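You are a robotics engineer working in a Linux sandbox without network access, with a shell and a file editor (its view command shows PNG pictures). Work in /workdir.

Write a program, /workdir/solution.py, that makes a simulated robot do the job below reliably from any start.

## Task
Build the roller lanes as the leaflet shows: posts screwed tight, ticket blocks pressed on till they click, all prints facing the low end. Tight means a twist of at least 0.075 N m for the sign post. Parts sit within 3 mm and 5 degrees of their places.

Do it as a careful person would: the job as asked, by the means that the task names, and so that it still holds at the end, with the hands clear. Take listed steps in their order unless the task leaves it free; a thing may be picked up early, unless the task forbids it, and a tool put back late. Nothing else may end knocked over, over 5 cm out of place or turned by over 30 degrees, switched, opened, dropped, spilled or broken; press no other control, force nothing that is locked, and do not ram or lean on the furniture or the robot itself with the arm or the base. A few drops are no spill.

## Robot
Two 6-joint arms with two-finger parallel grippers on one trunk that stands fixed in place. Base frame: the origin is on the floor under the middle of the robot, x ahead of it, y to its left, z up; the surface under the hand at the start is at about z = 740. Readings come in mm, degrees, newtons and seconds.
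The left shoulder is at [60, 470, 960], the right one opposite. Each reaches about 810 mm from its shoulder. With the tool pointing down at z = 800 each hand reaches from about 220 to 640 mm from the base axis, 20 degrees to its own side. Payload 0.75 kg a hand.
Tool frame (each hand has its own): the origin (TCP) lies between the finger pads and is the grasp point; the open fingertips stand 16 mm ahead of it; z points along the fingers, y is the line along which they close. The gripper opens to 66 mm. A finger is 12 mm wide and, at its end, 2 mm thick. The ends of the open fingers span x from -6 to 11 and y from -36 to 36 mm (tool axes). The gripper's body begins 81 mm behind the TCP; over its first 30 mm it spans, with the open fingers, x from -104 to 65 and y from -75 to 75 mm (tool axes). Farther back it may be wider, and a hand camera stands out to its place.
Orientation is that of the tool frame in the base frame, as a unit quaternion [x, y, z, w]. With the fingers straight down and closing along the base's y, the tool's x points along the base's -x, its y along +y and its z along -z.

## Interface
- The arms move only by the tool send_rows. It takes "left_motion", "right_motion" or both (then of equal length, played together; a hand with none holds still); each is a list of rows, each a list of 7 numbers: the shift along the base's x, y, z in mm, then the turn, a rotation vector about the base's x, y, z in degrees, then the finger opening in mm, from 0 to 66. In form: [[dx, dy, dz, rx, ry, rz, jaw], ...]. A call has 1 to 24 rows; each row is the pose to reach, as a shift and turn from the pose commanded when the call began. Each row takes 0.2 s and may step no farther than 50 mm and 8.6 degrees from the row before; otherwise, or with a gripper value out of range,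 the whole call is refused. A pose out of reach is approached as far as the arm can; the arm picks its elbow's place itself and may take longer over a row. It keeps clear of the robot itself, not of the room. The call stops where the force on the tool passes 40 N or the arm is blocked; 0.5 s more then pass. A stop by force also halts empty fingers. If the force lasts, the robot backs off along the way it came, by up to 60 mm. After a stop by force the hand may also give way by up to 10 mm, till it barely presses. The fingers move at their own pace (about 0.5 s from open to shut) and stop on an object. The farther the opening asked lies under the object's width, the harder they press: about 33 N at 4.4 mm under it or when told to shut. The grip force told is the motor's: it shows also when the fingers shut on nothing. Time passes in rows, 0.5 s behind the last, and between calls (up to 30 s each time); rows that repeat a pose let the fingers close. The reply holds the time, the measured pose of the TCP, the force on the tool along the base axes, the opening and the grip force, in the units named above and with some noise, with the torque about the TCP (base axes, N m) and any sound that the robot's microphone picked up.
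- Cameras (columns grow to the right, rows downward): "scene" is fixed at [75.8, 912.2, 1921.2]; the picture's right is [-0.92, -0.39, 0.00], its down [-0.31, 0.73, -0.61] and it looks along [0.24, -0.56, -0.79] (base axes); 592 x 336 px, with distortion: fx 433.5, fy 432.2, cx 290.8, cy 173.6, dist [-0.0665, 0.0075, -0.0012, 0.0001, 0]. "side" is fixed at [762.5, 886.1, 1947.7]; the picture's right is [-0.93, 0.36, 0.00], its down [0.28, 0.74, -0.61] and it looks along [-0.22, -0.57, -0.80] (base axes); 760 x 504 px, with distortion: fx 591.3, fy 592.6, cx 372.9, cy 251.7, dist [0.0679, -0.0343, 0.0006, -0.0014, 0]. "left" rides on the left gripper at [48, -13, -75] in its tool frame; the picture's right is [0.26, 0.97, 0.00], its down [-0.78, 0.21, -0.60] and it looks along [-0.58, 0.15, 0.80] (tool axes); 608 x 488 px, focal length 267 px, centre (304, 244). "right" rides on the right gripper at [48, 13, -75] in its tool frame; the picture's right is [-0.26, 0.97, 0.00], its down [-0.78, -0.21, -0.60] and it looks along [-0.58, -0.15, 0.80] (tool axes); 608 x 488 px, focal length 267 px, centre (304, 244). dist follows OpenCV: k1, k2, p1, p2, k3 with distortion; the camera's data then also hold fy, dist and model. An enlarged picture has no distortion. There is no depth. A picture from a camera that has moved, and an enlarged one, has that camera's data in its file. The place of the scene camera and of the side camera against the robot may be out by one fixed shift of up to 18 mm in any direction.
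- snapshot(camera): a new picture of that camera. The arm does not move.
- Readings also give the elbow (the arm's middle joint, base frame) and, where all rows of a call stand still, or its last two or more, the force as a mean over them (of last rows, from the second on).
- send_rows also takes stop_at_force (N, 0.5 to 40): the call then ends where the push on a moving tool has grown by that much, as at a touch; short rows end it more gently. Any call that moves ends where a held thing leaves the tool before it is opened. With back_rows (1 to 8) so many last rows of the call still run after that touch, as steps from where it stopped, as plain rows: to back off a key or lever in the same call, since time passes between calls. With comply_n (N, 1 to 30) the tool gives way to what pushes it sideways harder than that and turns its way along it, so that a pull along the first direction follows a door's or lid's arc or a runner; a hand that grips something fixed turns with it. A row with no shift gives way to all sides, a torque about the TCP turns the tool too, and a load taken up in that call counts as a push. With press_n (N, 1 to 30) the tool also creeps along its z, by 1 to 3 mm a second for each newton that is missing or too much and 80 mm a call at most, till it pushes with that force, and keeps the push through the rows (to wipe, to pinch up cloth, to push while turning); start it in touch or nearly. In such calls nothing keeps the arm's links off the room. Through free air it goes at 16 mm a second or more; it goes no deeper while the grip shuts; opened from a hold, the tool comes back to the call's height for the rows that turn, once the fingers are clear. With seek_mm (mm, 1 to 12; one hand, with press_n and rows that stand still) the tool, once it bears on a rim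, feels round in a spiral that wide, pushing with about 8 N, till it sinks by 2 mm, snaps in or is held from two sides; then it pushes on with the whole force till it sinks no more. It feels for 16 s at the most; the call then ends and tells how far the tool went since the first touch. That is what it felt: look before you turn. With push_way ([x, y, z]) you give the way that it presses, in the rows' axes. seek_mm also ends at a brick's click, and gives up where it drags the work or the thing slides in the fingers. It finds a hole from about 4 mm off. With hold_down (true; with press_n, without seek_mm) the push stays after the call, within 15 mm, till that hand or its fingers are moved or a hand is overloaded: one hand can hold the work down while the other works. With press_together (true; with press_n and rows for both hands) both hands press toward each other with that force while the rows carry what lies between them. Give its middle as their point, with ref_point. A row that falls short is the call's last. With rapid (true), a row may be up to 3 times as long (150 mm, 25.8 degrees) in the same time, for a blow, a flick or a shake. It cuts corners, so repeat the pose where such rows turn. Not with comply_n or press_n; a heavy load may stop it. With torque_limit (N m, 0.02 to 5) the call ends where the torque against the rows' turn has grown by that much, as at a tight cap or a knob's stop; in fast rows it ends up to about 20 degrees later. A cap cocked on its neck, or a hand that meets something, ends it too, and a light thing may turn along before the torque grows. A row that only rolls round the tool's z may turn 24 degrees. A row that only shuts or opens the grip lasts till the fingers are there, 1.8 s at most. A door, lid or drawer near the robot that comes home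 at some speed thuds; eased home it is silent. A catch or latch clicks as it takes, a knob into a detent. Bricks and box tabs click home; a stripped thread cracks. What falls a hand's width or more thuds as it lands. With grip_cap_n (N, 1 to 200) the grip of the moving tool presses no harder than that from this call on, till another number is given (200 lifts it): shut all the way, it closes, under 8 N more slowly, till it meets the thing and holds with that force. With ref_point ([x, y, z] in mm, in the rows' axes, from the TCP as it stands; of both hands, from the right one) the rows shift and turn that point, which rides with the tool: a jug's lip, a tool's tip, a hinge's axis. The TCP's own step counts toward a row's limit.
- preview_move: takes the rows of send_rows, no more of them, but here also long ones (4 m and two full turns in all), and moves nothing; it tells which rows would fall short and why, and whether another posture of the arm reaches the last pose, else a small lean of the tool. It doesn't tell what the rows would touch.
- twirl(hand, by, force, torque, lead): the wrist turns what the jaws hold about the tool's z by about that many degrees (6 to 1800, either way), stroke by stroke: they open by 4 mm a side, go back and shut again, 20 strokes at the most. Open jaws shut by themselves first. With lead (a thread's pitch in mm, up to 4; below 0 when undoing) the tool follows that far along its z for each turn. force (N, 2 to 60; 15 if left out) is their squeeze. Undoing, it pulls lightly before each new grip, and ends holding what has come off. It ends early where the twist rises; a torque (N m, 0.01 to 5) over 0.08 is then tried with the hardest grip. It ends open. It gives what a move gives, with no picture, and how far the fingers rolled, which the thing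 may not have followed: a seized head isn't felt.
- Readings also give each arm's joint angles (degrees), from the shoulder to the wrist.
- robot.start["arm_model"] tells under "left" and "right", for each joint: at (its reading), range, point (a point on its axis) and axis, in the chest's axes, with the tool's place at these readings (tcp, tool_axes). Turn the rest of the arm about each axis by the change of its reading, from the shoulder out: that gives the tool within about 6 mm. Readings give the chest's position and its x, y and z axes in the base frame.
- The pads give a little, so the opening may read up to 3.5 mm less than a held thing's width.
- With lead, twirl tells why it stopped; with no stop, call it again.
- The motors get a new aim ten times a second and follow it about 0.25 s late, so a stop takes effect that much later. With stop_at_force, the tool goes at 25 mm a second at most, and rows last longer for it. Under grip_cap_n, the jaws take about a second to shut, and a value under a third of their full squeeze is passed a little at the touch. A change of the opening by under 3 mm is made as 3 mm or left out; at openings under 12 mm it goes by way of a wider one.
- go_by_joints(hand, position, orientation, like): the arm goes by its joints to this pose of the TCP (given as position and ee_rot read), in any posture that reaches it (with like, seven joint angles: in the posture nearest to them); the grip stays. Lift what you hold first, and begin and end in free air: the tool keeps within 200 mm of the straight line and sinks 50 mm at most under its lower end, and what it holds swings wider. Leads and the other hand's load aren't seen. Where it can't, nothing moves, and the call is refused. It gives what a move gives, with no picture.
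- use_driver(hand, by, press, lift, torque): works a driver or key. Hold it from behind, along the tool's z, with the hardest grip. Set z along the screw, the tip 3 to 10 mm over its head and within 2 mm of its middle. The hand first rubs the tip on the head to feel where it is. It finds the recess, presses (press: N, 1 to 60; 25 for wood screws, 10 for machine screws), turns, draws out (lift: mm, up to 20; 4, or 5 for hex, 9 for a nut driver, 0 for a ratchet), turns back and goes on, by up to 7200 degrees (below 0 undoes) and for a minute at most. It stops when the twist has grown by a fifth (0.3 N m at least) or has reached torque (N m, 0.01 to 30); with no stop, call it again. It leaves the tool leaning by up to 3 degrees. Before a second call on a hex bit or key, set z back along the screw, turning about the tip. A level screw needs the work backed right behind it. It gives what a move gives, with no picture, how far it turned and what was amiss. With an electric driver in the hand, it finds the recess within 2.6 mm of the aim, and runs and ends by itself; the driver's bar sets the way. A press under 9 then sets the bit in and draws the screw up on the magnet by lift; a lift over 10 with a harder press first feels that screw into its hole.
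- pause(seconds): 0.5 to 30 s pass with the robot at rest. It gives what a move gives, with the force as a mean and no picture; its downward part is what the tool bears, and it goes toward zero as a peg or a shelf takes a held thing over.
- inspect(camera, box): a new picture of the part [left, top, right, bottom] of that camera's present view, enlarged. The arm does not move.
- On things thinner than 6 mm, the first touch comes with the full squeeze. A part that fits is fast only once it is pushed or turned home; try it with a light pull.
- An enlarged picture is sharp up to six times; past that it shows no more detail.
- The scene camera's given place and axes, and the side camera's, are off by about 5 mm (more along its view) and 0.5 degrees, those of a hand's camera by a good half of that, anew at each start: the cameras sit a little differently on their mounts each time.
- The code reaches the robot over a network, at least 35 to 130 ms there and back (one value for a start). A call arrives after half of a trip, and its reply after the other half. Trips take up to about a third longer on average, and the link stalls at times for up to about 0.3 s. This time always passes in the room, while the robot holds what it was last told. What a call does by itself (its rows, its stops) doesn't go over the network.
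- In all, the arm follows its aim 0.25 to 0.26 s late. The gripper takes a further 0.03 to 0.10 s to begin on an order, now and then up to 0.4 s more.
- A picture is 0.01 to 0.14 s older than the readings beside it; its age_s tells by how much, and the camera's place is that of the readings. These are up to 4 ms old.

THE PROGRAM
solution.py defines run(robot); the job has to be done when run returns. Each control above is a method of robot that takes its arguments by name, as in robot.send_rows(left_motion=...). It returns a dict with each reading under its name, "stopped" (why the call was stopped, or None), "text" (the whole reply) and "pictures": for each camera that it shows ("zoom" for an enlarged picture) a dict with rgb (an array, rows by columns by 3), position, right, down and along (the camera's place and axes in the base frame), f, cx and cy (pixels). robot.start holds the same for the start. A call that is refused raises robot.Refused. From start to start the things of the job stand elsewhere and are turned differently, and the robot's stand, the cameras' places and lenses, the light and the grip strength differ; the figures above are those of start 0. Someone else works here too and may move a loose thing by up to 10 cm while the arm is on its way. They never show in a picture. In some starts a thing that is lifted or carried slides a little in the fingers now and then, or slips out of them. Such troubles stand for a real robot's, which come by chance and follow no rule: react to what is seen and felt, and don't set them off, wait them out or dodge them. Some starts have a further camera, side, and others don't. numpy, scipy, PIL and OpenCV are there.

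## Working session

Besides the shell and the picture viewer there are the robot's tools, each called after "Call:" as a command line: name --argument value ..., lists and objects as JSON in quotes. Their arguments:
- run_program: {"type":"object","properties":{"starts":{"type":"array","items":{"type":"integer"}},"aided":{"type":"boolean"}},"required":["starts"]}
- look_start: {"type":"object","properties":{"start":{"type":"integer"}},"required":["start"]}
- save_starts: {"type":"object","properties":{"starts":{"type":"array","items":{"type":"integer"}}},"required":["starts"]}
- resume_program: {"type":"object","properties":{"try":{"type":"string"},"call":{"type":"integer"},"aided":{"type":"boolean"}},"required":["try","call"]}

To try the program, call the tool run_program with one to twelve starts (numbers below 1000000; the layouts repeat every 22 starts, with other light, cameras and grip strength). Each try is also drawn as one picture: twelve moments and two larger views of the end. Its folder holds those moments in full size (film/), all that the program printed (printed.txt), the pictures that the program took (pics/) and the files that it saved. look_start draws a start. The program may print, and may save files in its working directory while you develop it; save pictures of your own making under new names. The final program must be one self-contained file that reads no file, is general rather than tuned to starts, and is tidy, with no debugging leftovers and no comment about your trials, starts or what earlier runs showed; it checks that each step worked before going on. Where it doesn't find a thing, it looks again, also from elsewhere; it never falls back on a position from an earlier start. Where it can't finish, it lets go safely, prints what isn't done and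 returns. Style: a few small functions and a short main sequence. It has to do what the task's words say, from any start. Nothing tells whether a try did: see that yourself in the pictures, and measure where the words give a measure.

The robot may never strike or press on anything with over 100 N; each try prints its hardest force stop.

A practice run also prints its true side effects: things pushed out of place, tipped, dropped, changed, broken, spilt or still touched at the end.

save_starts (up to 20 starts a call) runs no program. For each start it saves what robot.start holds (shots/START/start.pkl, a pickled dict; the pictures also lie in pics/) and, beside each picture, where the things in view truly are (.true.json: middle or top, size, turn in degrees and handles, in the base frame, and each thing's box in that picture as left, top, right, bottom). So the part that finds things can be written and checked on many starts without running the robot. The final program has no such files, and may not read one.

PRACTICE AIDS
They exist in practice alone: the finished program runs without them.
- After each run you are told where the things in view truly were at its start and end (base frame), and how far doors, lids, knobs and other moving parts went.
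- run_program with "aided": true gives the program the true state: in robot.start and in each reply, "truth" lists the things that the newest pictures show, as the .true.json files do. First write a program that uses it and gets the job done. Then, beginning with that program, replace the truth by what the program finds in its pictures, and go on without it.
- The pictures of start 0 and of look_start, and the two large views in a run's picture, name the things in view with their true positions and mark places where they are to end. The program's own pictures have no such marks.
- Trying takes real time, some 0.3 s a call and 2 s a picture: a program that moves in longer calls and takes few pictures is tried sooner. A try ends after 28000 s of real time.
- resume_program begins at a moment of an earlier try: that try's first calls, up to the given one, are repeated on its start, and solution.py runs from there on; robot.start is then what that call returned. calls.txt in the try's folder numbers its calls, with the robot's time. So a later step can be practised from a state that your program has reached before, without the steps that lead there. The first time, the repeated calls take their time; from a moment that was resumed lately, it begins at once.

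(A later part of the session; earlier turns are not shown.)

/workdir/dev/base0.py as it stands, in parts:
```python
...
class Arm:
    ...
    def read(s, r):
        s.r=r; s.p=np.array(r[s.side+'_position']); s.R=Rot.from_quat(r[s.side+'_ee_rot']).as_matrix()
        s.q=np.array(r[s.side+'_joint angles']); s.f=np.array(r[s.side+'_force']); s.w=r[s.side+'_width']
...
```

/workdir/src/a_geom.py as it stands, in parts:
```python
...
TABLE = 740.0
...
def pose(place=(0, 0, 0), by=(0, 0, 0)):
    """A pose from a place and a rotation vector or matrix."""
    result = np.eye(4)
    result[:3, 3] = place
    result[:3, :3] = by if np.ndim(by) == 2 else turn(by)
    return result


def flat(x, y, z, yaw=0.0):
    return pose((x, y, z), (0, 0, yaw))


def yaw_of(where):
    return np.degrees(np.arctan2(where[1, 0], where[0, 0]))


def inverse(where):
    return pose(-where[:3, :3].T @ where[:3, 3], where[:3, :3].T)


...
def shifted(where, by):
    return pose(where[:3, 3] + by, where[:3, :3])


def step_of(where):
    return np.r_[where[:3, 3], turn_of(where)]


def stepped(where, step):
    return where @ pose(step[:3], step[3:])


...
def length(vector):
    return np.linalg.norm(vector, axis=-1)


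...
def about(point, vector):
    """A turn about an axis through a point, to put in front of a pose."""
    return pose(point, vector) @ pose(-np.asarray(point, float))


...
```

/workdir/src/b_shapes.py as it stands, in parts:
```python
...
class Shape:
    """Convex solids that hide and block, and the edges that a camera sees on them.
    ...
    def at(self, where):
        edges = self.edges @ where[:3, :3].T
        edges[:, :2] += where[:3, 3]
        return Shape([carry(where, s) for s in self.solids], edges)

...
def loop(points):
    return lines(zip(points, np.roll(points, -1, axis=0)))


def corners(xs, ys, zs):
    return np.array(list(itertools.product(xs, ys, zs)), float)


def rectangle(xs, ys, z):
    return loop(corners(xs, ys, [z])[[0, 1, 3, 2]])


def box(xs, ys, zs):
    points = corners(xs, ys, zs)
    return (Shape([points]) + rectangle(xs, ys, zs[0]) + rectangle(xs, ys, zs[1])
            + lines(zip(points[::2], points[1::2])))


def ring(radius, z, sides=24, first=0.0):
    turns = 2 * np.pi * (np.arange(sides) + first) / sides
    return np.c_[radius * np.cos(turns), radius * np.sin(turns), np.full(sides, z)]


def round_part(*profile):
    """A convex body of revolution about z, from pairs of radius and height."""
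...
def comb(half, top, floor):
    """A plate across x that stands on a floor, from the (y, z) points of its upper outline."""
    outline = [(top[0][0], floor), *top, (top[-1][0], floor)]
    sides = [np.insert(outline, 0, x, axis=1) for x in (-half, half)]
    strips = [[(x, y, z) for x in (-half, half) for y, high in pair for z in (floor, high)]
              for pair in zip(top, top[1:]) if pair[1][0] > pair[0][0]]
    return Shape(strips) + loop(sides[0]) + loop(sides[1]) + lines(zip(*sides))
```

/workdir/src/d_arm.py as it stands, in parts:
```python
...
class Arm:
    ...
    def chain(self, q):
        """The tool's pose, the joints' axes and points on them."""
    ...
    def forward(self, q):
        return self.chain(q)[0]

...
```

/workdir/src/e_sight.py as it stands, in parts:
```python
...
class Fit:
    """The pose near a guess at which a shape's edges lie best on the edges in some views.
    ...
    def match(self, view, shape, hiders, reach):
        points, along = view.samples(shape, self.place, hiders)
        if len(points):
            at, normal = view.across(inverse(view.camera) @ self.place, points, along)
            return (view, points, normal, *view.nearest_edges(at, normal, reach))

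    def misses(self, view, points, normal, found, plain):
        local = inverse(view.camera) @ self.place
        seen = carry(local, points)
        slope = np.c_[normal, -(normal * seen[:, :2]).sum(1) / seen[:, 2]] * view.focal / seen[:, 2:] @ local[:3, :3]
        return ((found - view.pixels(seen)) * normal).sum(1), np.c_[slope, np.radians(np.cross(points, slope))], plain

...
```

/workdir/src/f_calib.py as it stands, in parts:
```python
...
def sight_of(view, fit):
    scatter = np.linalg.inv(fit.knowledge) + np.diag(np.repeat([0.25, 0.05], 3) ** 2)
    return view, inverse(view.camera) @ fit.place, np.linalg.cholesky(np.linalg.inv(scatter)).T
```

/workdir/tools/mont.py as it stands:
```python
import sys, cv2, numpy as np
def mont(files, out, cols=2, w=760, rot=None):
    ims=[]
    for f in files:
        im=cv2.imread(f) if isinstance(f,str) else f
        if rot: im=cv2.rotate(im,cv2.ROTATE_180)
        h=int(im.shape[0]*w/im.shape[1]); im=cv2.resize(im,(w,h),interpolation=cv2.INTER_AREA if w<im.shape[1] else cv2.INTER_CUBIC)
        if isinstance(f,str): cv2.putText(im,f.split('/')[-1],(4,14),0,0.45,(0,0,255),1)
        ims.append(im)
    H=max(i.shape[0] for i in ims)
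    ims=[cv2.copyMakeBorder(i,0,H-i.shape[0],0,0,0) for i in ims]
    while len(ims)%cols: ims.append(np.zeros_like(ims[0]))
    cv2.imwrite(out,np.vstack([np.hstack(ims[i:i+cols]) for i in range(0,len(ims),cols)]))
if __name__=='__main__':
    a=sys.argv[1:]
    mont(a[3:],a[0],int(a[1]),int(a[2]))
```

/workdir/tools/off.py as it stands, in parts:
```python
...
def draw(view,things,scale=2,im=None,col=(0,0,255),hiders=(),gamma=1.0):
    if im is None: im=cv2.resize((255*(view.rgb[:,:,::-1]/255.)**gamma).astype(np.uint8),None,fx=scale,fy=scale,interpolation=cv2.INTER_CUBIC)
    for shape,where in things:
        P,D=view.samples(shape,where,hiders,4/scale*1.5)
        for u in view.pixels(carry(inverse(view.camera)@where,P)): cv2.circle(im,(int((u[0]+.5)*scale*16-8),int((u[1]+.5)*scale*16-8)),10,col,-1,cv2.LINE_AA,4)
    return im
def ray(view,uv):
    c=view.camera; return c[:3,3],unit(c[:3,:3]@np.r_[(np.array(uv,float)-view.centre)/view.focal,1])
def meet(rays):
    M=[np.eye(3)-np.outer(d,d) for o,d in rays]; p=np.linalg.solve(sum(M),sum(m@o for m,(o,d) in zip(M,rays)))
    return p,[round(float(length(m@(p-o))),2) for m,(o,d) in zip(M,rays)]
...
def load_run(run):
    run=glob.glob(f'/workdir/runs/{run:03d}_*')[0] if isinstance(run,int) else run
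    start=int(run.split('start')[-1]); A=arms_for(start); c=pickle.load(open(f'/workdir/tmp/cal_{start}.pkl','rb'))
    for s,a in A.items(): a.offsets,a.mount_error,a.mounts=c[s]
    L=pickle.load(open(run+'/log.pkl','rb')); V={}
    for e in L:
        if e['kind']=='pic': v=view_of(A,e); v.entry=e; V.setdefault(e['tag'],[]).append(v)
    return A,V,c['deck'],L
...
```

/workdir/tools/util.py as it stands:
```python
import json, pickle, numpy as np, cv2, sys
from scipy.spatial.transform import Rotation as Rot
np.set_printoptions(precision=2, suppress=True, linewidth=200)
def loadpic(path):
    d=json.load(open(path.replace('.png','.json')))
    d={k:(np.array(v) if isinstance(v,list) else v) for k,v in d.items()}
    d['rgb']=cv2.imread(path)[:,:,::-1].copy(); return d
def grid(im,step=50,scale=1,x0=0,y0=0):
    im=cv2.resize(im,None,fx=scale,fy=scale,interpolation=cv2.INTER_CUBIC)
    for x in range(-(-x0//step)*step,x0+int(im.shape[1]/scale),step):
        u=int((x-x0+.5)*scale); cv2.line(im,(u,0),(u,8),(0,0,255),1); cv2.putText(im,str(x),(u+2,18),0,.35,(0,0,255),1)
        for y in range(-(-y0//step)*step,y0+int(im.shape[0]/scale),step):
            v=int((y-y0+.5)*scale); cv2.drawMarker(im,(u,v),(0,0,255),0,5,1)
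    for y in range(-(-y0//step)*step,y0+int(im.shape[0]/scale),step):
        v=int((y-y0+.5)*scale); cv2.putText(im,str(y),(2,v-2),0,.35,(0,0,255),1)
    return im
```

View /workdir/tmp/m.png

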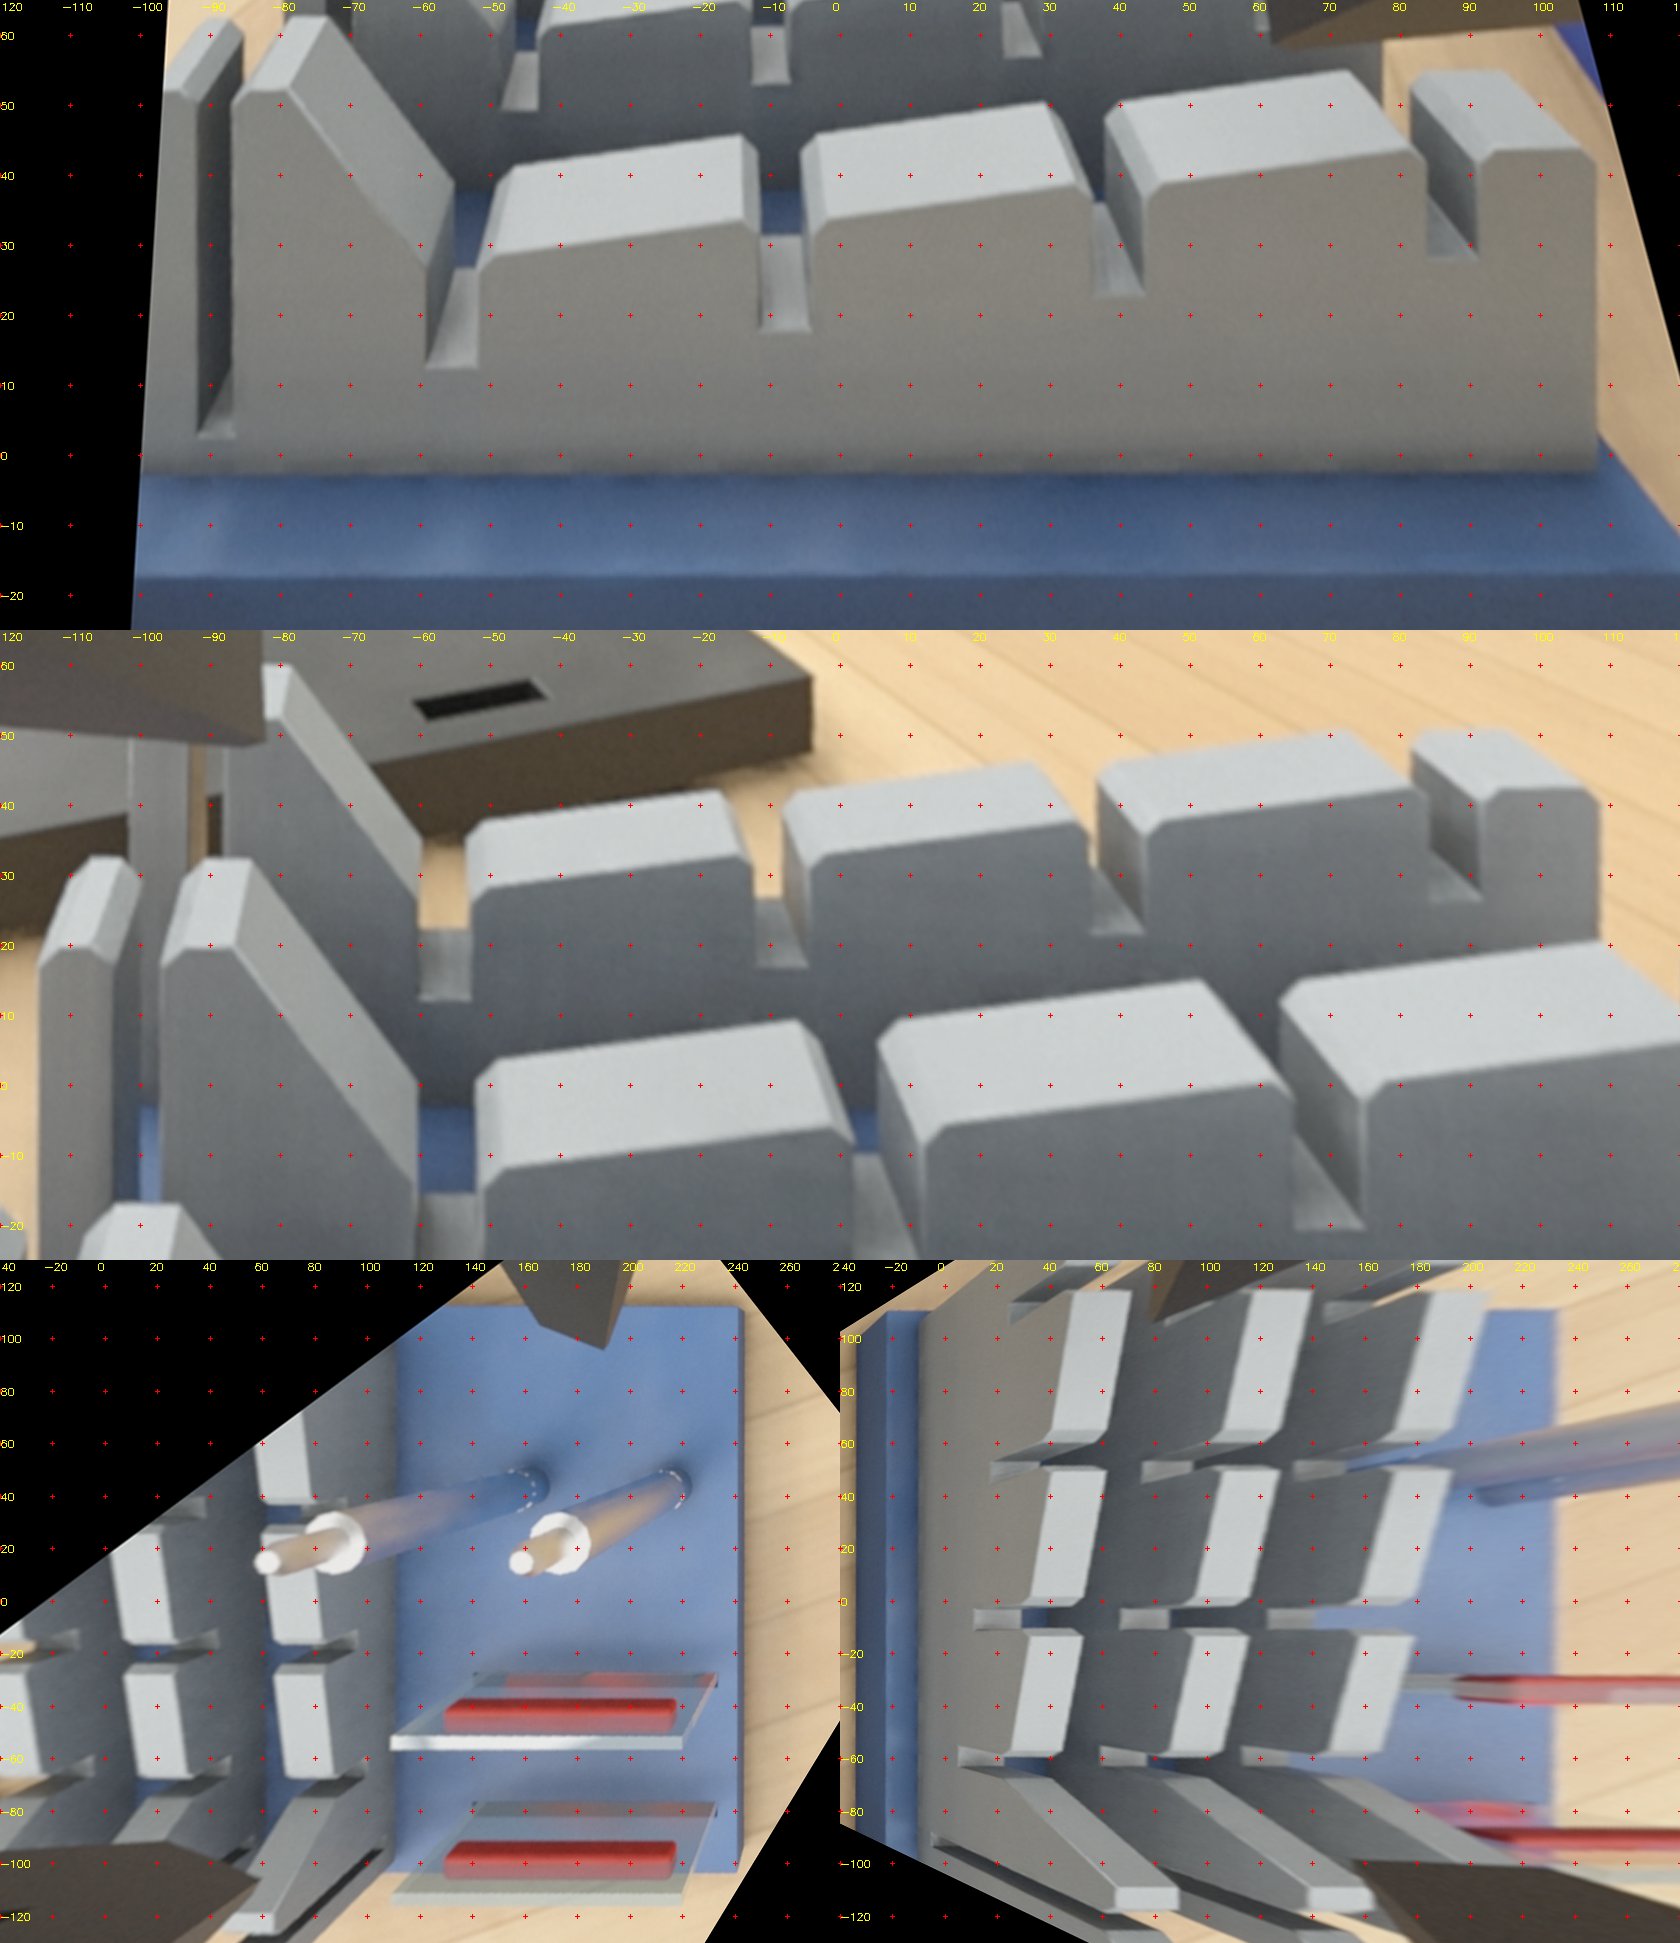

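```bash
cd /workdir && cat >> tools/off.py <<'E'
def param_fit(views,build,p0,where,reaches=(8,6,4,3,2,2),sig=2.0,free=(3,3,3,.3,.3,2),wob=(.4,.4,.4,.1,.1,.1),hiders=()):
    names=list(p0); p=np.array([p0[n] for n in names],float); pf=p.copy(); n=len(p); x=np.zeros(6*(len(views)+1))
    mk=lambda p:build(**dict(zip(names,p)))
    for reach in reaches:
        S=mk(p); dE=[(mk(p+np.eye(n)[k]*.01).edges-S.edges)/.01 for k in range(n)]; rows=[]; res=[]; ws=[]
        for i,v in enumerate(views):
            f=Fit.__new__(Fit); f.place=stepped(stepped(where,x[:6]),x[6*i+6:6*i+12]); m=f.match(v,S,hiders,reach)
            if m is None: continue
            miss,slope,plain=f.misses(*m); P=m[1]; a,b=S.edges[:,0],S.edges[:,1]; d=b-a
            t=(((P[:,None]-a)*d).sum(2)/np.maximum((d*d).sum(1),1e-9)).clip(0,1); k=length(P[:,None]-a-t[...,None]*d).argmin(1); t=t[np.arange(len(P)),k][:,None]
            J=np.zeros((len(P),n+len(x)))
            for j in range(n): J[:,j]=((dE[j][k,0]*(1-t)+dE[j][k,1]*t)*slope[:,:3]).sum(1)
            J[:,n:n+6]=slope; J[:,n+6*i+6:n+6*i+12]=slope; rows.append(J); res.append(miss); ws.append(plain)
        J=np.vstack(rows); r=np.concatenate(res); w0=np.concatenate(ws); W=1/np.r_[np.full(n,sig),free,np.tile(wob,len(views))]**2; d=np.zeros(J.shape[1]); cur=np.r_[p-pf,x]
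        for it in range(6):
            w=w0/(1+((r-J@d)/(.3*reach))**2)**2; H=J.T*w@J+np.diag(W); d=np.linalg.solve(H,J.T*w@r-W*cur)
        p=p+d[:n]; x=x+d[n:]
    sd=np.sqrt(np.diag(np.linalg.inv(H)))
    print(' '.join('%s=%.2f(%.2f)'%t for t in zip(names,p,sd))); where=stepped(where,x[:6]); print(' pose',where[:3,3],yaw_of(where),'share %.2f'%np.mean((abs(r-J@d)<1)&(w0>0)))
    return mk(p),[stepped(where,x[6*i+6:6*i+12]) for i in range(len(views))]
E
cat > tools/t15.py <<'E'
from off import *
A,V,deck,L=load_run(12)
def rail(half=8,n0=-59,pitch=48,nw=3.7,f0=15,rise=5,t0=31,ch=2.5,s=-92.5,sw=2.6,sf=5,top=56,c2=2,k=-82,end=105,front=-105):
    P=[(front,top-c2),(front+c2,top),(s-sw-c2,top),(s-sw,top-c2),(s-sw,sf),(s+sw,sf),(s+sw,top-c2),(s+sw+c2,top),(k,top)]
    for i in range(4):
        y=n0+i*pitch; t=t0+i*rise; f=f0+i*rise
        P+=[(y-nw-ch,t),(y-nw,t-ch),(y-nw,f),(y+nw,f),(y+nw,t-ch),(y+nw+ch,t)]
    P+=[(end-c2,t),(end,t-c2)]
    return comb(half,P,0)
import inspect as I
D=lambda f:{k:v.default for k,v in I.signature(f).parameters.items()}
def three(gap=50,x0=-22,x1=238,y0=-108,y1=108,**kw):
    r=rail(**kw); return r+r.at(flat(gap,0,0))+r.at(flat(2*gap,0,0))+box((x0,x1),(y0,y1),(-16,0))
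w=stepped(flat(502.5,-357,756,-109.6),np.array([0,3,0,0,0,0.]))
p=D(rail); p.pop('end'); p.update(gap=50,x0=-22,x1=238,y0=-108,y1=108)
S,W=param_fit(V['rail']+V['post'],three,p,w,free=(3,3,.5,.3,.3,2))
ims=[draw(v,[(S,w)],1.5,gamma=.7) for v,w in zip(V['rail'],W)][2:]
def rest(px=160,px2=215,py=42,r=7.5,h=104,r2=4,h2=116,r3=2.5,sx=186,sy=-33,sy2=-83,t=2,bx=35,b0=28,b1=36,bt=5,top=48):
    post=round_part((r,0),(r,h))+round_part((r2,h),(r2,h2),(r3,119))
    stop=box((-46,46),(-t,t),(0,top))+box((-bx,bx),(t,t+bt),(b0,b1))
    return post.at(flat(px,py,0))+post.at(flat(px2,py,0))+stop.at(flat(sx,sy,0))+stop.at(flat(sx,sy2,0))
S2,W2=param_fit(V['post'],lambda **k:rest(**k)+S,D(rest),W[6],reaches=(12,10,8,6,4,3,2,2),sig=4,free=(1,1,.5,.3,.3,1))
ims+=[draw(v,[(S2,w)],1.5,gamma=.7) for v,w in zip(V['post'],W2)][::2]
mont(ims,'tmp/m.png',3,660)
E
python3 tools/t15.py
```

```text
half=7.99(0.01) n0=-59.70(0.14) pitch=47.92(0.04) nw=3.48(0.01) f0=15.34(0.07) rise=4.96(0.03) t0=31.52(0.06) ch=2.51(0.02) s=-93.76(0.15) sw=2.51(0.03) sf=5.08(0.21) top=55.34(0.08) c2=2.43(0.04) k=-83.13(0.15) front=-104.46(0.17) gap=49.85(0.04) x0=-19.87(0.04) x1=237.10(0.17) y0=-109.06(0.18) y1=108.96(0.18)
 pose [ 505.84 -358.71  755.13] -109.70428162057047 share 0.80
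px=159.69(0.06) px2=214.69(0.07) py=40.37(0.06) r=7.42(0.02) h=99.55(0.10) r2=3.96(0.04) h2=115.32(0.28) r3=2.46(0.07) sx=185.00(0.07) sy=-34.71(0.05) sy2=-84.70(0.05) t=2.14(0.02) bx=38.89(0.19) b0=28.60(0.16) b1=28.61(0.16) bt=4.26(0.07) top=47.77(0.08)
 pose [ 506.06 -358.79  754.92] -109.7063298715509 share 0.71
```

View /workdir/tmp/m.png

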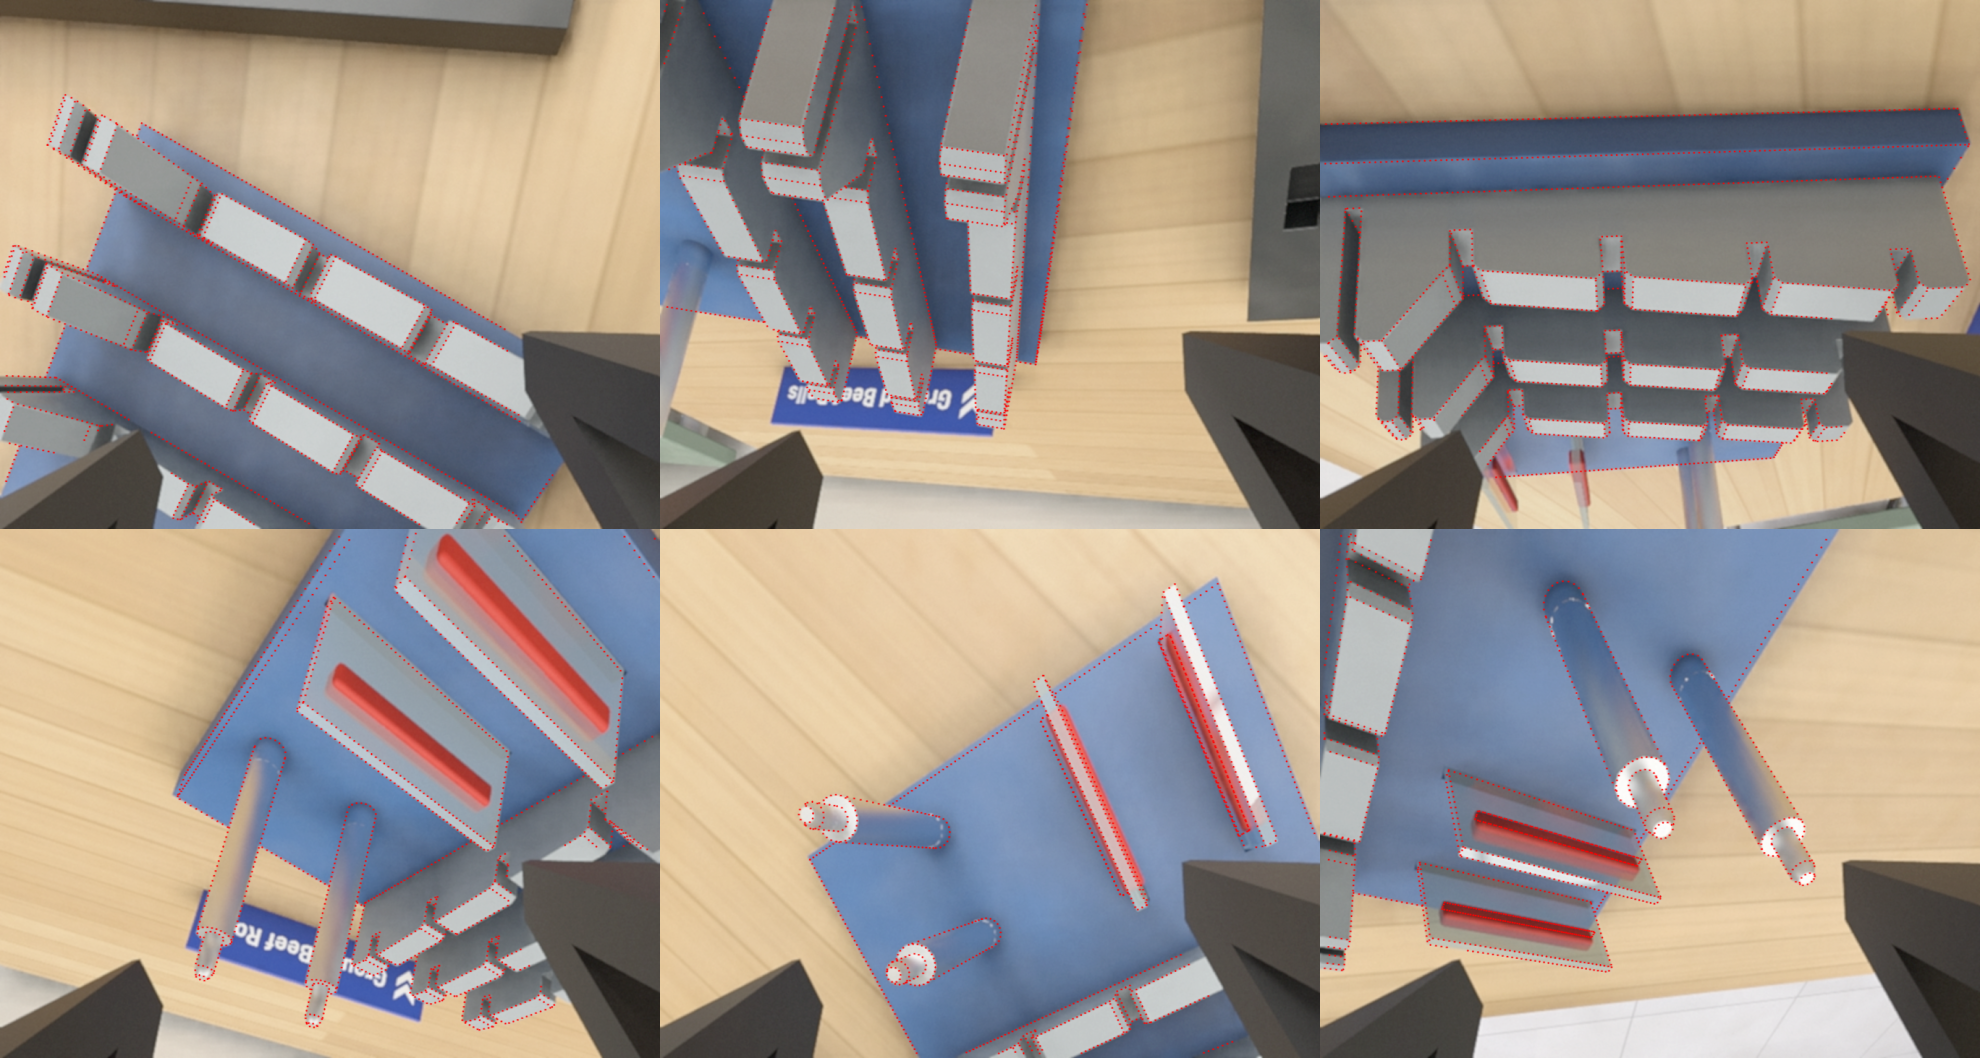

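```bash
cd /workdir && cat > tools/t16.py <<'E'
from off import *
import inspect as I
A,V,deck,L=load_run(12)
D=lambda f:{k:v.default for k,v in I.signature(f).parameters.items()}
ims=[]
def dk(w=5.6,l0=37.5,l1=82.5,s0=-79.5,s1=-50.5,px=96,th=18,sh=14,ph=14,sy=126,py=-127,sx=48,sr=3,pr=2.5):
    return sum([rectangle((x - w, x + w), ys, 0) for x in (-px, 0, px) for ys in ((l0,l1), (s0,s1))]
           + [loop(ring(r, h)+[x, y, 0]) for r,h,y in ((sr,sh,sy), (pr,ph,py)) for x in (-sx,sx)], box((-112, 112), (-140, 140), (-th, 0)))
S,W=param_fit(V['slot']+V['deck'],dk,D(dk),deck,reaches=(6,4,3,2,2),free=(1,1,1,.1,.1,.3))
ims+=[draw(v,[(S,w)],1.5,gamma=.5) for v,w in zip(V['slot'],W)][2:]
def hd(t=4,fh=14,hy=2,hr=4.3,hx=48):
    return box((-95,95),(-12,-12+t),(0,50))+box((-95,95),(-12+t,12),(0,fh))+loop(ring(hr,fh)+[hx,hy,0])+loop(ring(hr,fh)+[-hx,hy,0])
for yaw in (-92,88):
    g=flat(658,-508,740,yaw); f=Fit(V['header'],hd(),g,(5,5,1,.3,.3,2),(20,14,10,6,4,3)); print(yaw,f.share)
    if yaw==-92 or f.share>best.share: best=f
S,W=param_fit(V['header'],hd,D(hd),best.place,reaches=(8,6,4,3,2,2))
ims+=[draw(v,[(S,w)],1.5,gamma=.7) for v,w in zip(V['header'],W)][::3]
def rl(h=38,r=11,c=1,ar=3,al=46):
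    return (round_part((r-c,-h),(r,c-h),(r,h-c),(r-c,h))+round_part((ar,h),(ar,al))+round_part((ar,-al),(ar,-h))).at(pose(by=(0,90,0)))
f=Fit(V['roller'],rl(),flat(274,92,751,-88),(5,5,1,.3,.3,2),(20,14,10,6,4,3))
S,W=param_fit(V['roller'],rl,D(rl),f.place)
ims+=[draw(v,[(S,w)],1.5) for v,w in zip(V['roller'],W)][:2]
P=[]
for v in V['block'][:3]:
    r=v.rgb.astype(float); m=(r[...,2]<.45*r[...,0])&(r[...,1]<.72*r[...,0])&(r[...,0]>180); n,lab,st,cen=cv2.connectedComponentsWithStats(m.astype(np.uint8)); P.append(ray(v,cen[1+st[1:,4].argmax()]))
c,_=meet(P); print(c)
def bk(x=28,y=9,z=15,seam=-6,hr=4.3,hy=0):
    return box((-x,x),(-y,y),(-z,z))+rectangle((-x,x),(-y,y),seam)+loop(ring(hr,-z)+[0,hy,0])
F=[Fit(V['block'][:3],bk(),flat(*c[:2],749,yaw)@pose(by=(90,0,0)),(5,1,5,.3,8,.3),(30,20,14,10,6,4,3)) for yaw in range(0,360,15)]
f=max(F,key=lambda f:f.share)
S,W=param_fit(V['block'][:3],bk,D(bk),f.place,reaches=(14,10,8,6,4,3,2,2),free=(3,3,3,.3,2,.3))
ims+=[draw(v,[(S,w)],1.5,col=(255,0,0)) for v,w in zip(V['block'],W)]
mont(ims,'tmp/m.png',3,660)
E
python3 tools/t16.py
```

```text
w=5.48(0.02) l0=37.60(0.11) l1=82.64(0.07) s0=-79.28(0.18) s1=-50.88(0.17) px=96.10(0.04) th=17.82(0.14) sh=11.23(0.11) ph=13.57(0.95) sy=126.16(0.07) py=-127.47(1.07) sx=48.08(0.08) sr=3.03(0.04) pr=2.40(0.42)
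 pose [ 424.13 -150.89  758.17] 91.42591516935728 share 0.97
-92 0.7641418983700863
88 0.3140495867768595
t=3.77(0.06) fh=12.62(0.20) hy=1.91(0.20) hr=4.30(0.14) hx=48.33(0.22)
 pose [ 661.81 -508.39  737.11] -92.20221660967792 share 0.92
h=38.67(0.12) r=11.09(0.04) c=1.57(0.08) ar=2.93(0.08) al=45.53(0.18)
 pose [273.57  90.96 748.28] -87.56847193653577 share 0.91
[685.09 204.82 743.22]
x=29.78(0.10) y=8.81(0.07) z=16.01(0.05) seam=-6.27(0.05) hr=4.51(0.27) hy=0.31(0.41)
 pose [684.18 204.41 743.65] 13.880457858076415 share 0.90
```

View /workdir/tmp/m.png

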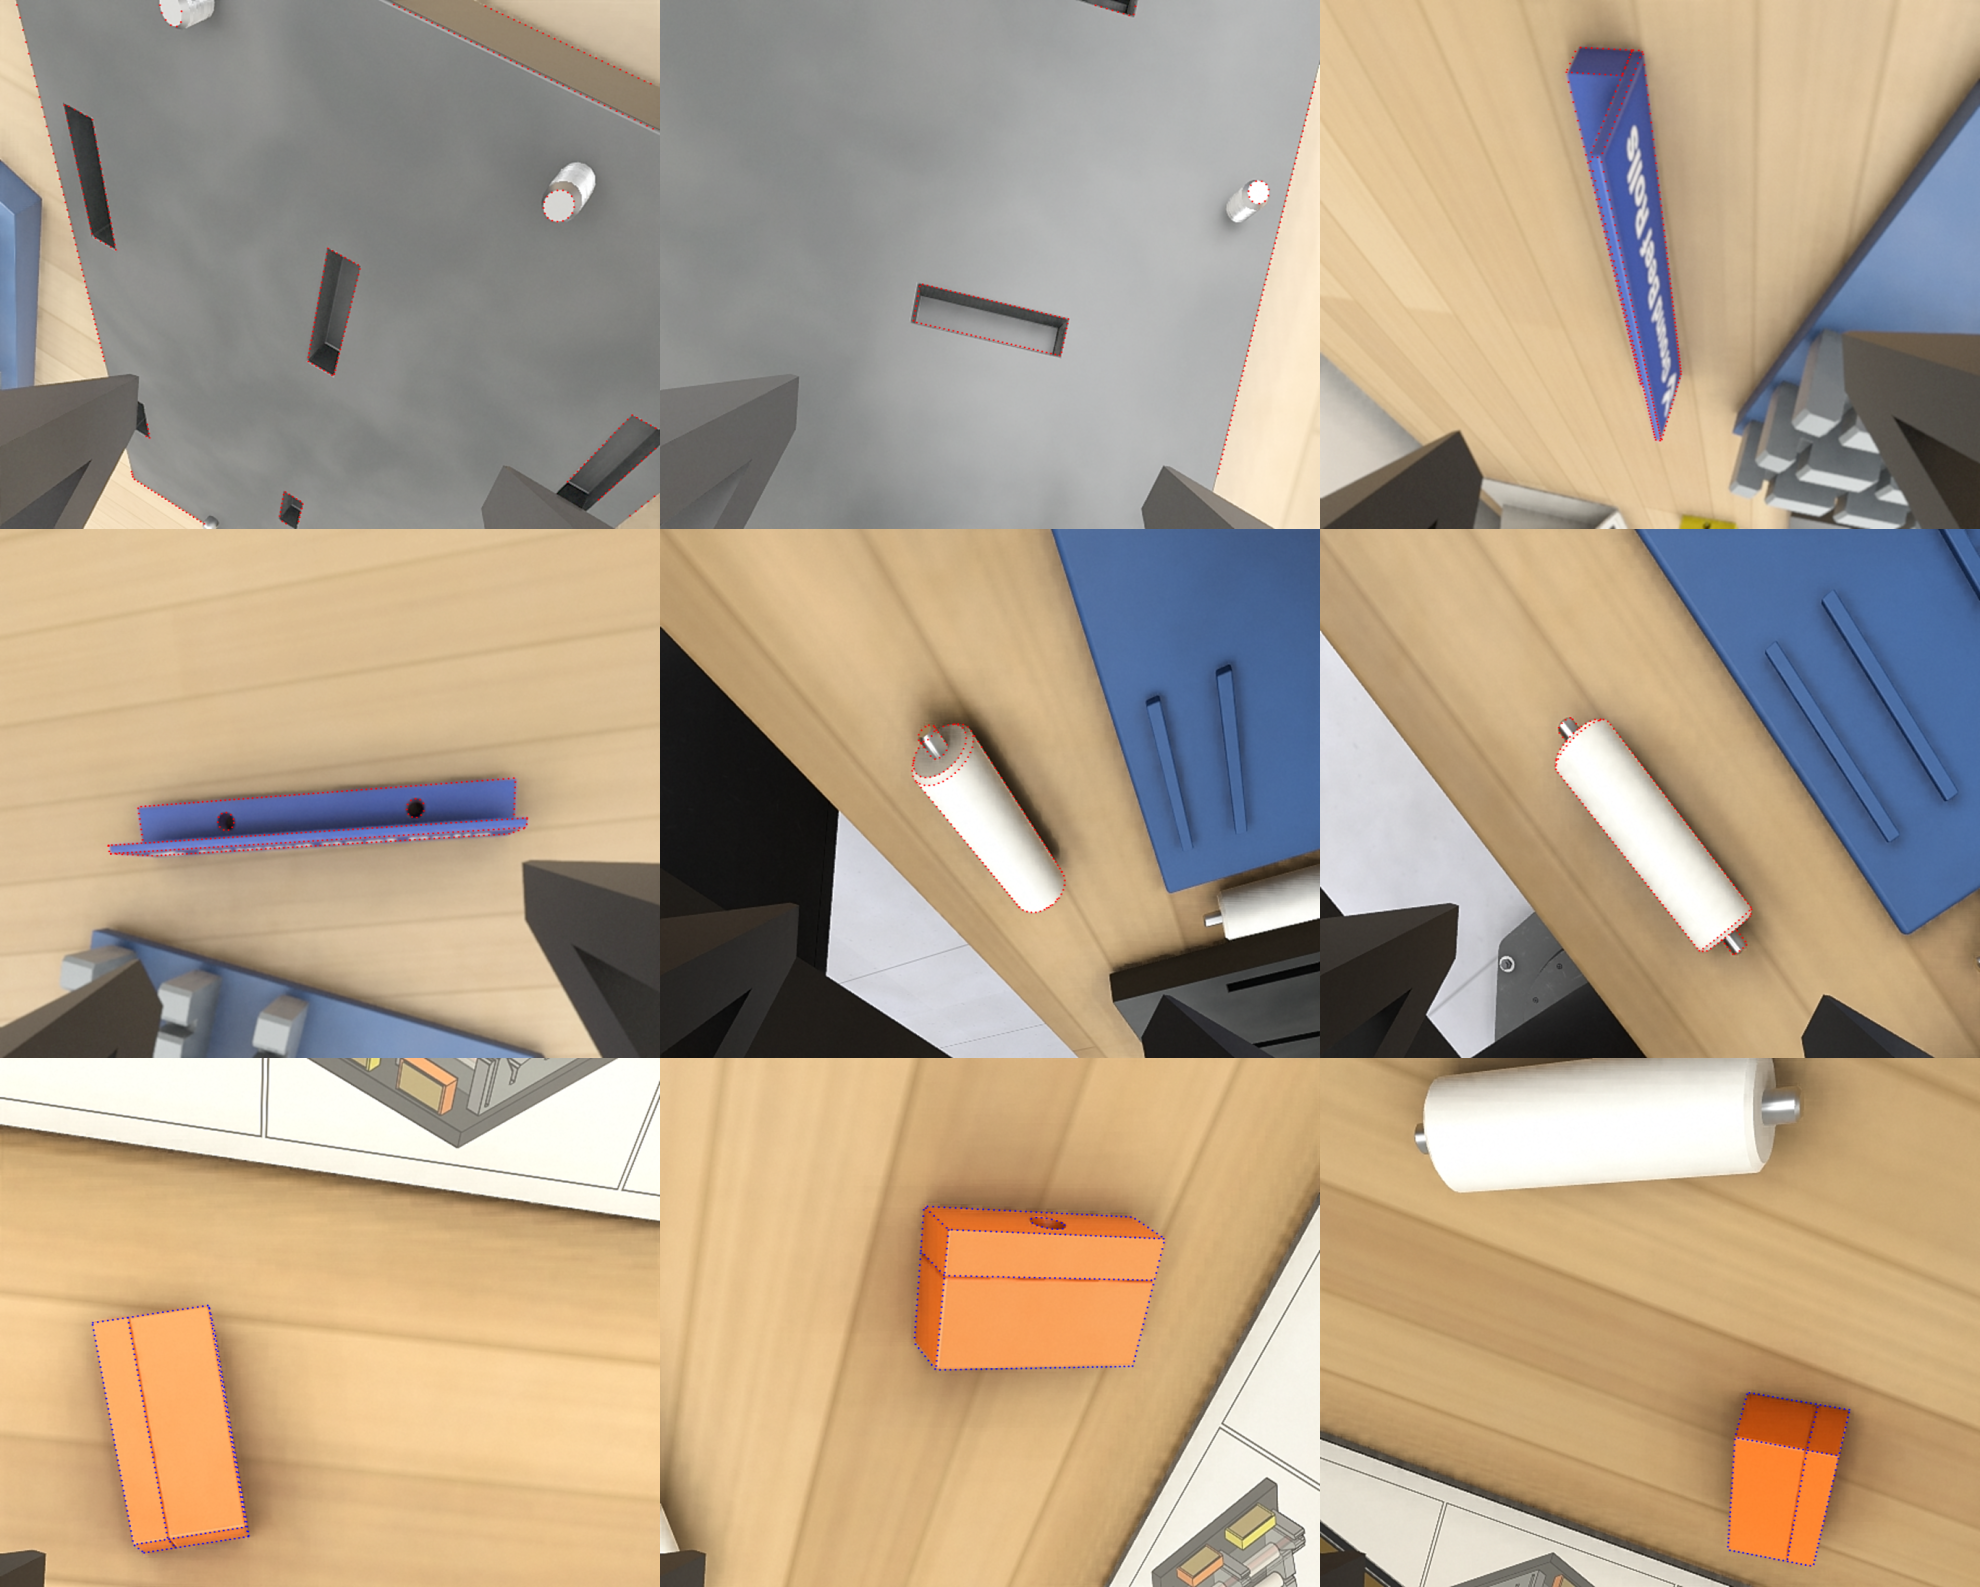

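```bash
cd /workdir && cat > src/c_parts.py <<'E'


# ---------------------------------------------------------------- the gripper and the parts

@lru_cache(maxsize=64)
def fingers(opening):
    tip = np.vstack([corners((-4, 10), (-1, 2.5), [17]), corners((-16, 21), (3, 22), [-40])])
    root = np.vstack([corners((-17, 26), (3, 25), (-42, -55)), corners((-17, 22), (4, 27), (-38, -72))])
    return Shape([(part + [0, opening / 2, 0]) * [1, side, 1] for part in (tip, root) for side in (-1, 1)])


def rail_top():
    points = [(-105, 53), (-102.5, 55.5), (-99, 55.5), (-96.5, 53), (-96.5, 5), (-91.5, 5), (-91.5, 53),
              (-89, 55.5), (-83, 55.5)]
    for y, z in AXLES:
        points += [(y - 6, z + 13.5), (y - 3.5, z + 11), (y - 3.5, z - 3), (y + 3.5, z - 3), (y + 3.5, z + 11),
                   (y + 6, z + 13.5)]
    return points + [(102.5, 46.5), (105, 44)]


DECK_TOP, HOLDER_TOP = TABLE + 18.0, TABLE + 16.0
LANES, RAIL_LINES, STUD_LINE, PIN_LINE, STOP_LINE = (-48, 48), (-96, 0, 96), 126, -127, -94
AXLES = [(-60 + 48 * k, 18 + 5 * k) for k in range(4)]

STUD, PIN = round_part((4, 0), (4, 10.5), (3, 11.5)), round_part((4, 0), (4, 10), (2.5, 14))
DECK = sum([rectangle((x - 5.5, x + 5.5), ys, 0) for x in RAIL_LINES for ys in ((37.5, 82.5), (-79.5, -50.5))]
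           + [peg.at(flat(x, y, 0)) for peg, y in ((STUD, STUD_LINE), (PIN, PIN_LINE)) for x in LANES],
           box((-112, 112), (-140, 140), (-18, 0)))
HOLDER = box((-20, 240), (-110, 110), (-16, 0))
RAIL = comb(8, rail_top(), 0)
POST = round_part((7.5, 0), (7.5, 100)) + round_part((4, 100), (4, 115.5), (2.5, 119))
STOP = box((-46, 46), (-2, 2), (0, 60)) + box((-39, 39), (2, 6.5), (34, 42))
ROLLER = (round_part((9.5, -38.5), (11, -37), (11, 37), (9.5, 38.5))
          + round_part((3, 38.5), (3, 46)) + round_part((3, -46), (3, -38.5))).at(pose(by=(0, 90, 0)))
BLOCK = box((-30, 30), (-9, 9), (0, 32)) + rectangle((-30, 30), (-9, 9), 10) + loop(ring(4.3, 0))
HEADER = sum([loop(ring(4.3, z) + [x, 0, 0]) for x in LANES for z in (0, 12)],
             box((-95, 95), (-14, -10), (0, 50)) + box((-95, 95), (-10, 10), (0, 12)))
E
cat > tools/t17.py <<'E'
from off import *
A,V,deck,L=load_run(12)
RACK=HOLDER+RAIL+RAIL.at(flat(50,0,0))+RAIL.at(flat(100,0,0))+POST.at(flat(160,40,0))+POST.at(flat(215,40,0))
obj=[(DECK,deck,V['deck']+V['slot'],(421,-153)),(RACK,flat(506,-358.7,756,-109.7),V['rail']+V['post'],(501,-361)),(HEADER,flat(663.8,-508.4,740,-92.2),V['header'],(657,-511)),(ROLLER,flat(273.6,91,751,-87.6),V['roller'],(273,90)),
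 (BLOCK,flat(684.18,204.41,749,13.88)@pose(by=(90,0,0))@flat(0,0,-16),V['block'][:3],None)]
S=[]
for k,(sh,w,views,_) in enumerate(obj):
    g=Fit(views,sh,w,(5,5,5,1,1,1),(20,14,10,6,4,3)).place
    for v in views:
        f=Fit([v],sh,g,(3,3,3,1,1,1),(4,3,2,2)); S.append((k,*sight_of(v,f)))
def torque(a,q):
    tool,axes,p=a.chain(q); C=[(.8,(p[1]+p[2])/2,2),(.9,(p[2]+p[3])/2,3),(.9,p[3]+90*tool[:3,2],6)]
    return np.array([sum(m*axes[j]@np.cross(c-p[j],[0,0,-9.81e-3]) for m,c,n in C if j<n) for j in range(6)])
TQ=[torque(s[1].arm,s[1].read) for s in S]; print(np.min(TQ,0),np.max(TQ,0))
arms=list(A.values())
for flex in (1e-4,.2):
    def mis(x):
        R=[]
        for (k,v,seen,W),tq in zip(S,TQ):
            o=x[12*arms.index(v.arm):][:12]; v.arm.mount_error=o[6:]
            cam=v.arm.forward(v.read+o[:6]+x[24:30]*tq)@v.arm.lens
            d=x[30+3*k:][:3]; w=shifted(about(obj[k][1][:3,3],(0,0,d[2]))@obj[k][1],[d[0],d[1],0])
            R.append(W@step_of(inverse(cam@seen)@w))
        return np.concatenate(R+[x[:24]/np.tile(np.r_[np.full(9,3.),np.full(3,.3)],2),x[24:30]/flex])
    r=least_squares(mis,np.zeros(45),method='lm'); x=r.x
    print('cost',2*r.cost,'n',6*len(S)); print(length(r.fun[:6*len(S)].reshape(-1,6)).round(1)); print(x[:24].reshape(2,12),x[24:30],np.sqrt(np.diag(np.linalg.inv(r.jac.T@r.jac)))[24:30])
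    print([ (obj[k][1][:2,3]+x[30+3*k:][:2]-obj[k][3]).round(1) for k in range(4)])
E
python3 tools/t17.py
```

```text
[ 0.    1.71  2.9  -0.49 -0.39 -0.  ] [0.   9.98 4.33 0.44 0.42 0.  ]
cost 1731.5005553450244 n 264
[ 2.8  3.   4.   3.2  4.8  4.5  3.3  4.3  4.   5.1  4.8  4.5  2.8  2.6  5.1  3.3  2.   3.6  2.4  2.8  6.   6.1  7.7  6.7  2.9  3.2  3.2  2.3  2.   5.7  3.9  4.2  4.7  3.2  8.4 13.9 10.8  5.7  4.6
  4.7  2.  14.3 16.9 13.3]
[[-0.54  0.56 -0.12  0.22  0.06  0.2   1.95 -1.53 -4.97 -0.08  0.07  0.03]
 [ 0.44  0.14 -0.08 -0.64 -1.27  1.53  0.28  3.6  -0.4  -0.03  0.14  0.12]] [ 0. -0.  0.  0. -0.  0.] [0. 0. 0. 0. 0. 0.]
[array([2.9, 1.3]), array([4.6, 1.8]), array([5.3, 1.6]), array([ 1.2, -0.1])]
cost 1699.9122453416492 n 264
[ 2.4  2.9  4.3  3.2  4.2  4.3  2.9  4.4  4.   4.8  5.   4.2  2.2  2.4  4.9  3.1  1.7  3.4  2.1  2.2  5.7  6.2  8.   6.6  2.9  3.   3.1  2.1  1.9  5.6  3.5  4.4  5.   3.   8.2 14.1 11.2  5.3  4.1
  3.6  1.4 14.4 17.  13.3]
[[-0.5   0.54 -0.51  0.2   0.04  0.24  1.99 -1.64 -4.89 -0.09  0.07  0.02]
 [ 0.47  0.14 -0.45 -0.63 -1.31  1.57  0.34  3.53 -0.48 -0.05  0.14  0.12]] [ 0.   -0.01  0.12  0.04 -0.11  0.  ] [0.2  0.   0.02 0.04 0.05 0.2 ]
[array([2.5, 1.2]), array([4.5, 2. ]), array([5. , 1.9]), array([ 1.2, -0.3])]
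```

```bash
cd /workdir && python3 - <<'E'
s=open('tools/t17.py').read()
s=s.replace("[d[0],d[1],0])","[d[0],d[1],x[45+k]])").replace("x[24:30]/flex])","x[24:30]/flex,x[45:]/10])").replace("np.zeros(45)","np.zeros(50)")
s+="    print('z',x[45:],np.sqrt(np.diag(np.linalg.inv(r.jac.T@r.jac)))[45:])\n"
open('tools/t17.py','w').write(s)
E
python3 tools/t17.py
```

```text
[ 0.    1.71  2.9  -0.49 -0.39 -0.  ] [0.   9.98 4.33 0.44 0.42 0.  ]
cost 699.5423621192673 n 264
[ 2.2  2.   4.4  2.7  3.2  2.8  1.9  2.5  2.8  3.8  2.4  2.   1.   1.5  2.2  3.   1.1  1.2  1.2  1.2  4.   3.3  5.9  4.1  2.7  3.6  2.7  3.4  1.9  5.8  3.1  2.8  3.8  2.8  8.7 10.5  8.1  7.6  2.5
  2.3  2.   4.8  2.8  5.3]
[[-0.58  0.23  0.3   0.3  -0.19  0.23  1.92 -2.84 -3.82 -0.13  0.07  0.03]
 [ 0.45  0.18 -0.11 -0.66 -1.28  1.48  0.14  3.43 -0.65 -0.06  0.16  0.13]] [ 0.  0.  0.  0. -0.  0.] [0. 0. 0. 0. 0. 0.]
[array([3. , 1.2]), array([4.7, 1.7]), array([6. , 1.7]), array([0.8, 0.5])]
z [ 1.03 -0.35 -2.33 -2.02 -6.19] [0.26 0.26 0.34 0.32 0.36]
cost 686.8960346209293 n 264
[ 2.6  2.1  4.8  2.6  3.2  2.7  1.6  2.7  2.7  3.7  2.6  2.1  1.3  1.5  2.4  2.9  1.1  1.2  1.2  1.2  3.4  3.2  6.3  4.2  3.3  3.5  3.   2.7  1.7  5.4  2.9  2.9  4.3  2.9  8.2 10.3  7.9  7.3  2.3
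  2.   2.2  4.7  2.7  5.4]
[[-0.56  0.12  0.28  0.3  -0.21  0.26  1.93 -3.15 -3.52 -0.14  0.07  0.03]
 [ 0.47  0.1  -0.13 -0.66 -1.31  1.5   0.15  3.15 -0.47 -0.08  0.16  0.13]] [0.   0.01 0.03 0.13 0.   0.  ] [0.2  0.01 0.02 0.04 0.05 0.2 ]
[array([2.7, 1.2]), array([4.4, 1.9]), array([5.8, 1.9]), array([0.6, 0.6])]
z [ 0.72 -0.68 -2.82 -2.15 -6.51] [0.36 0.35 0.43 0.43 0.43]
```

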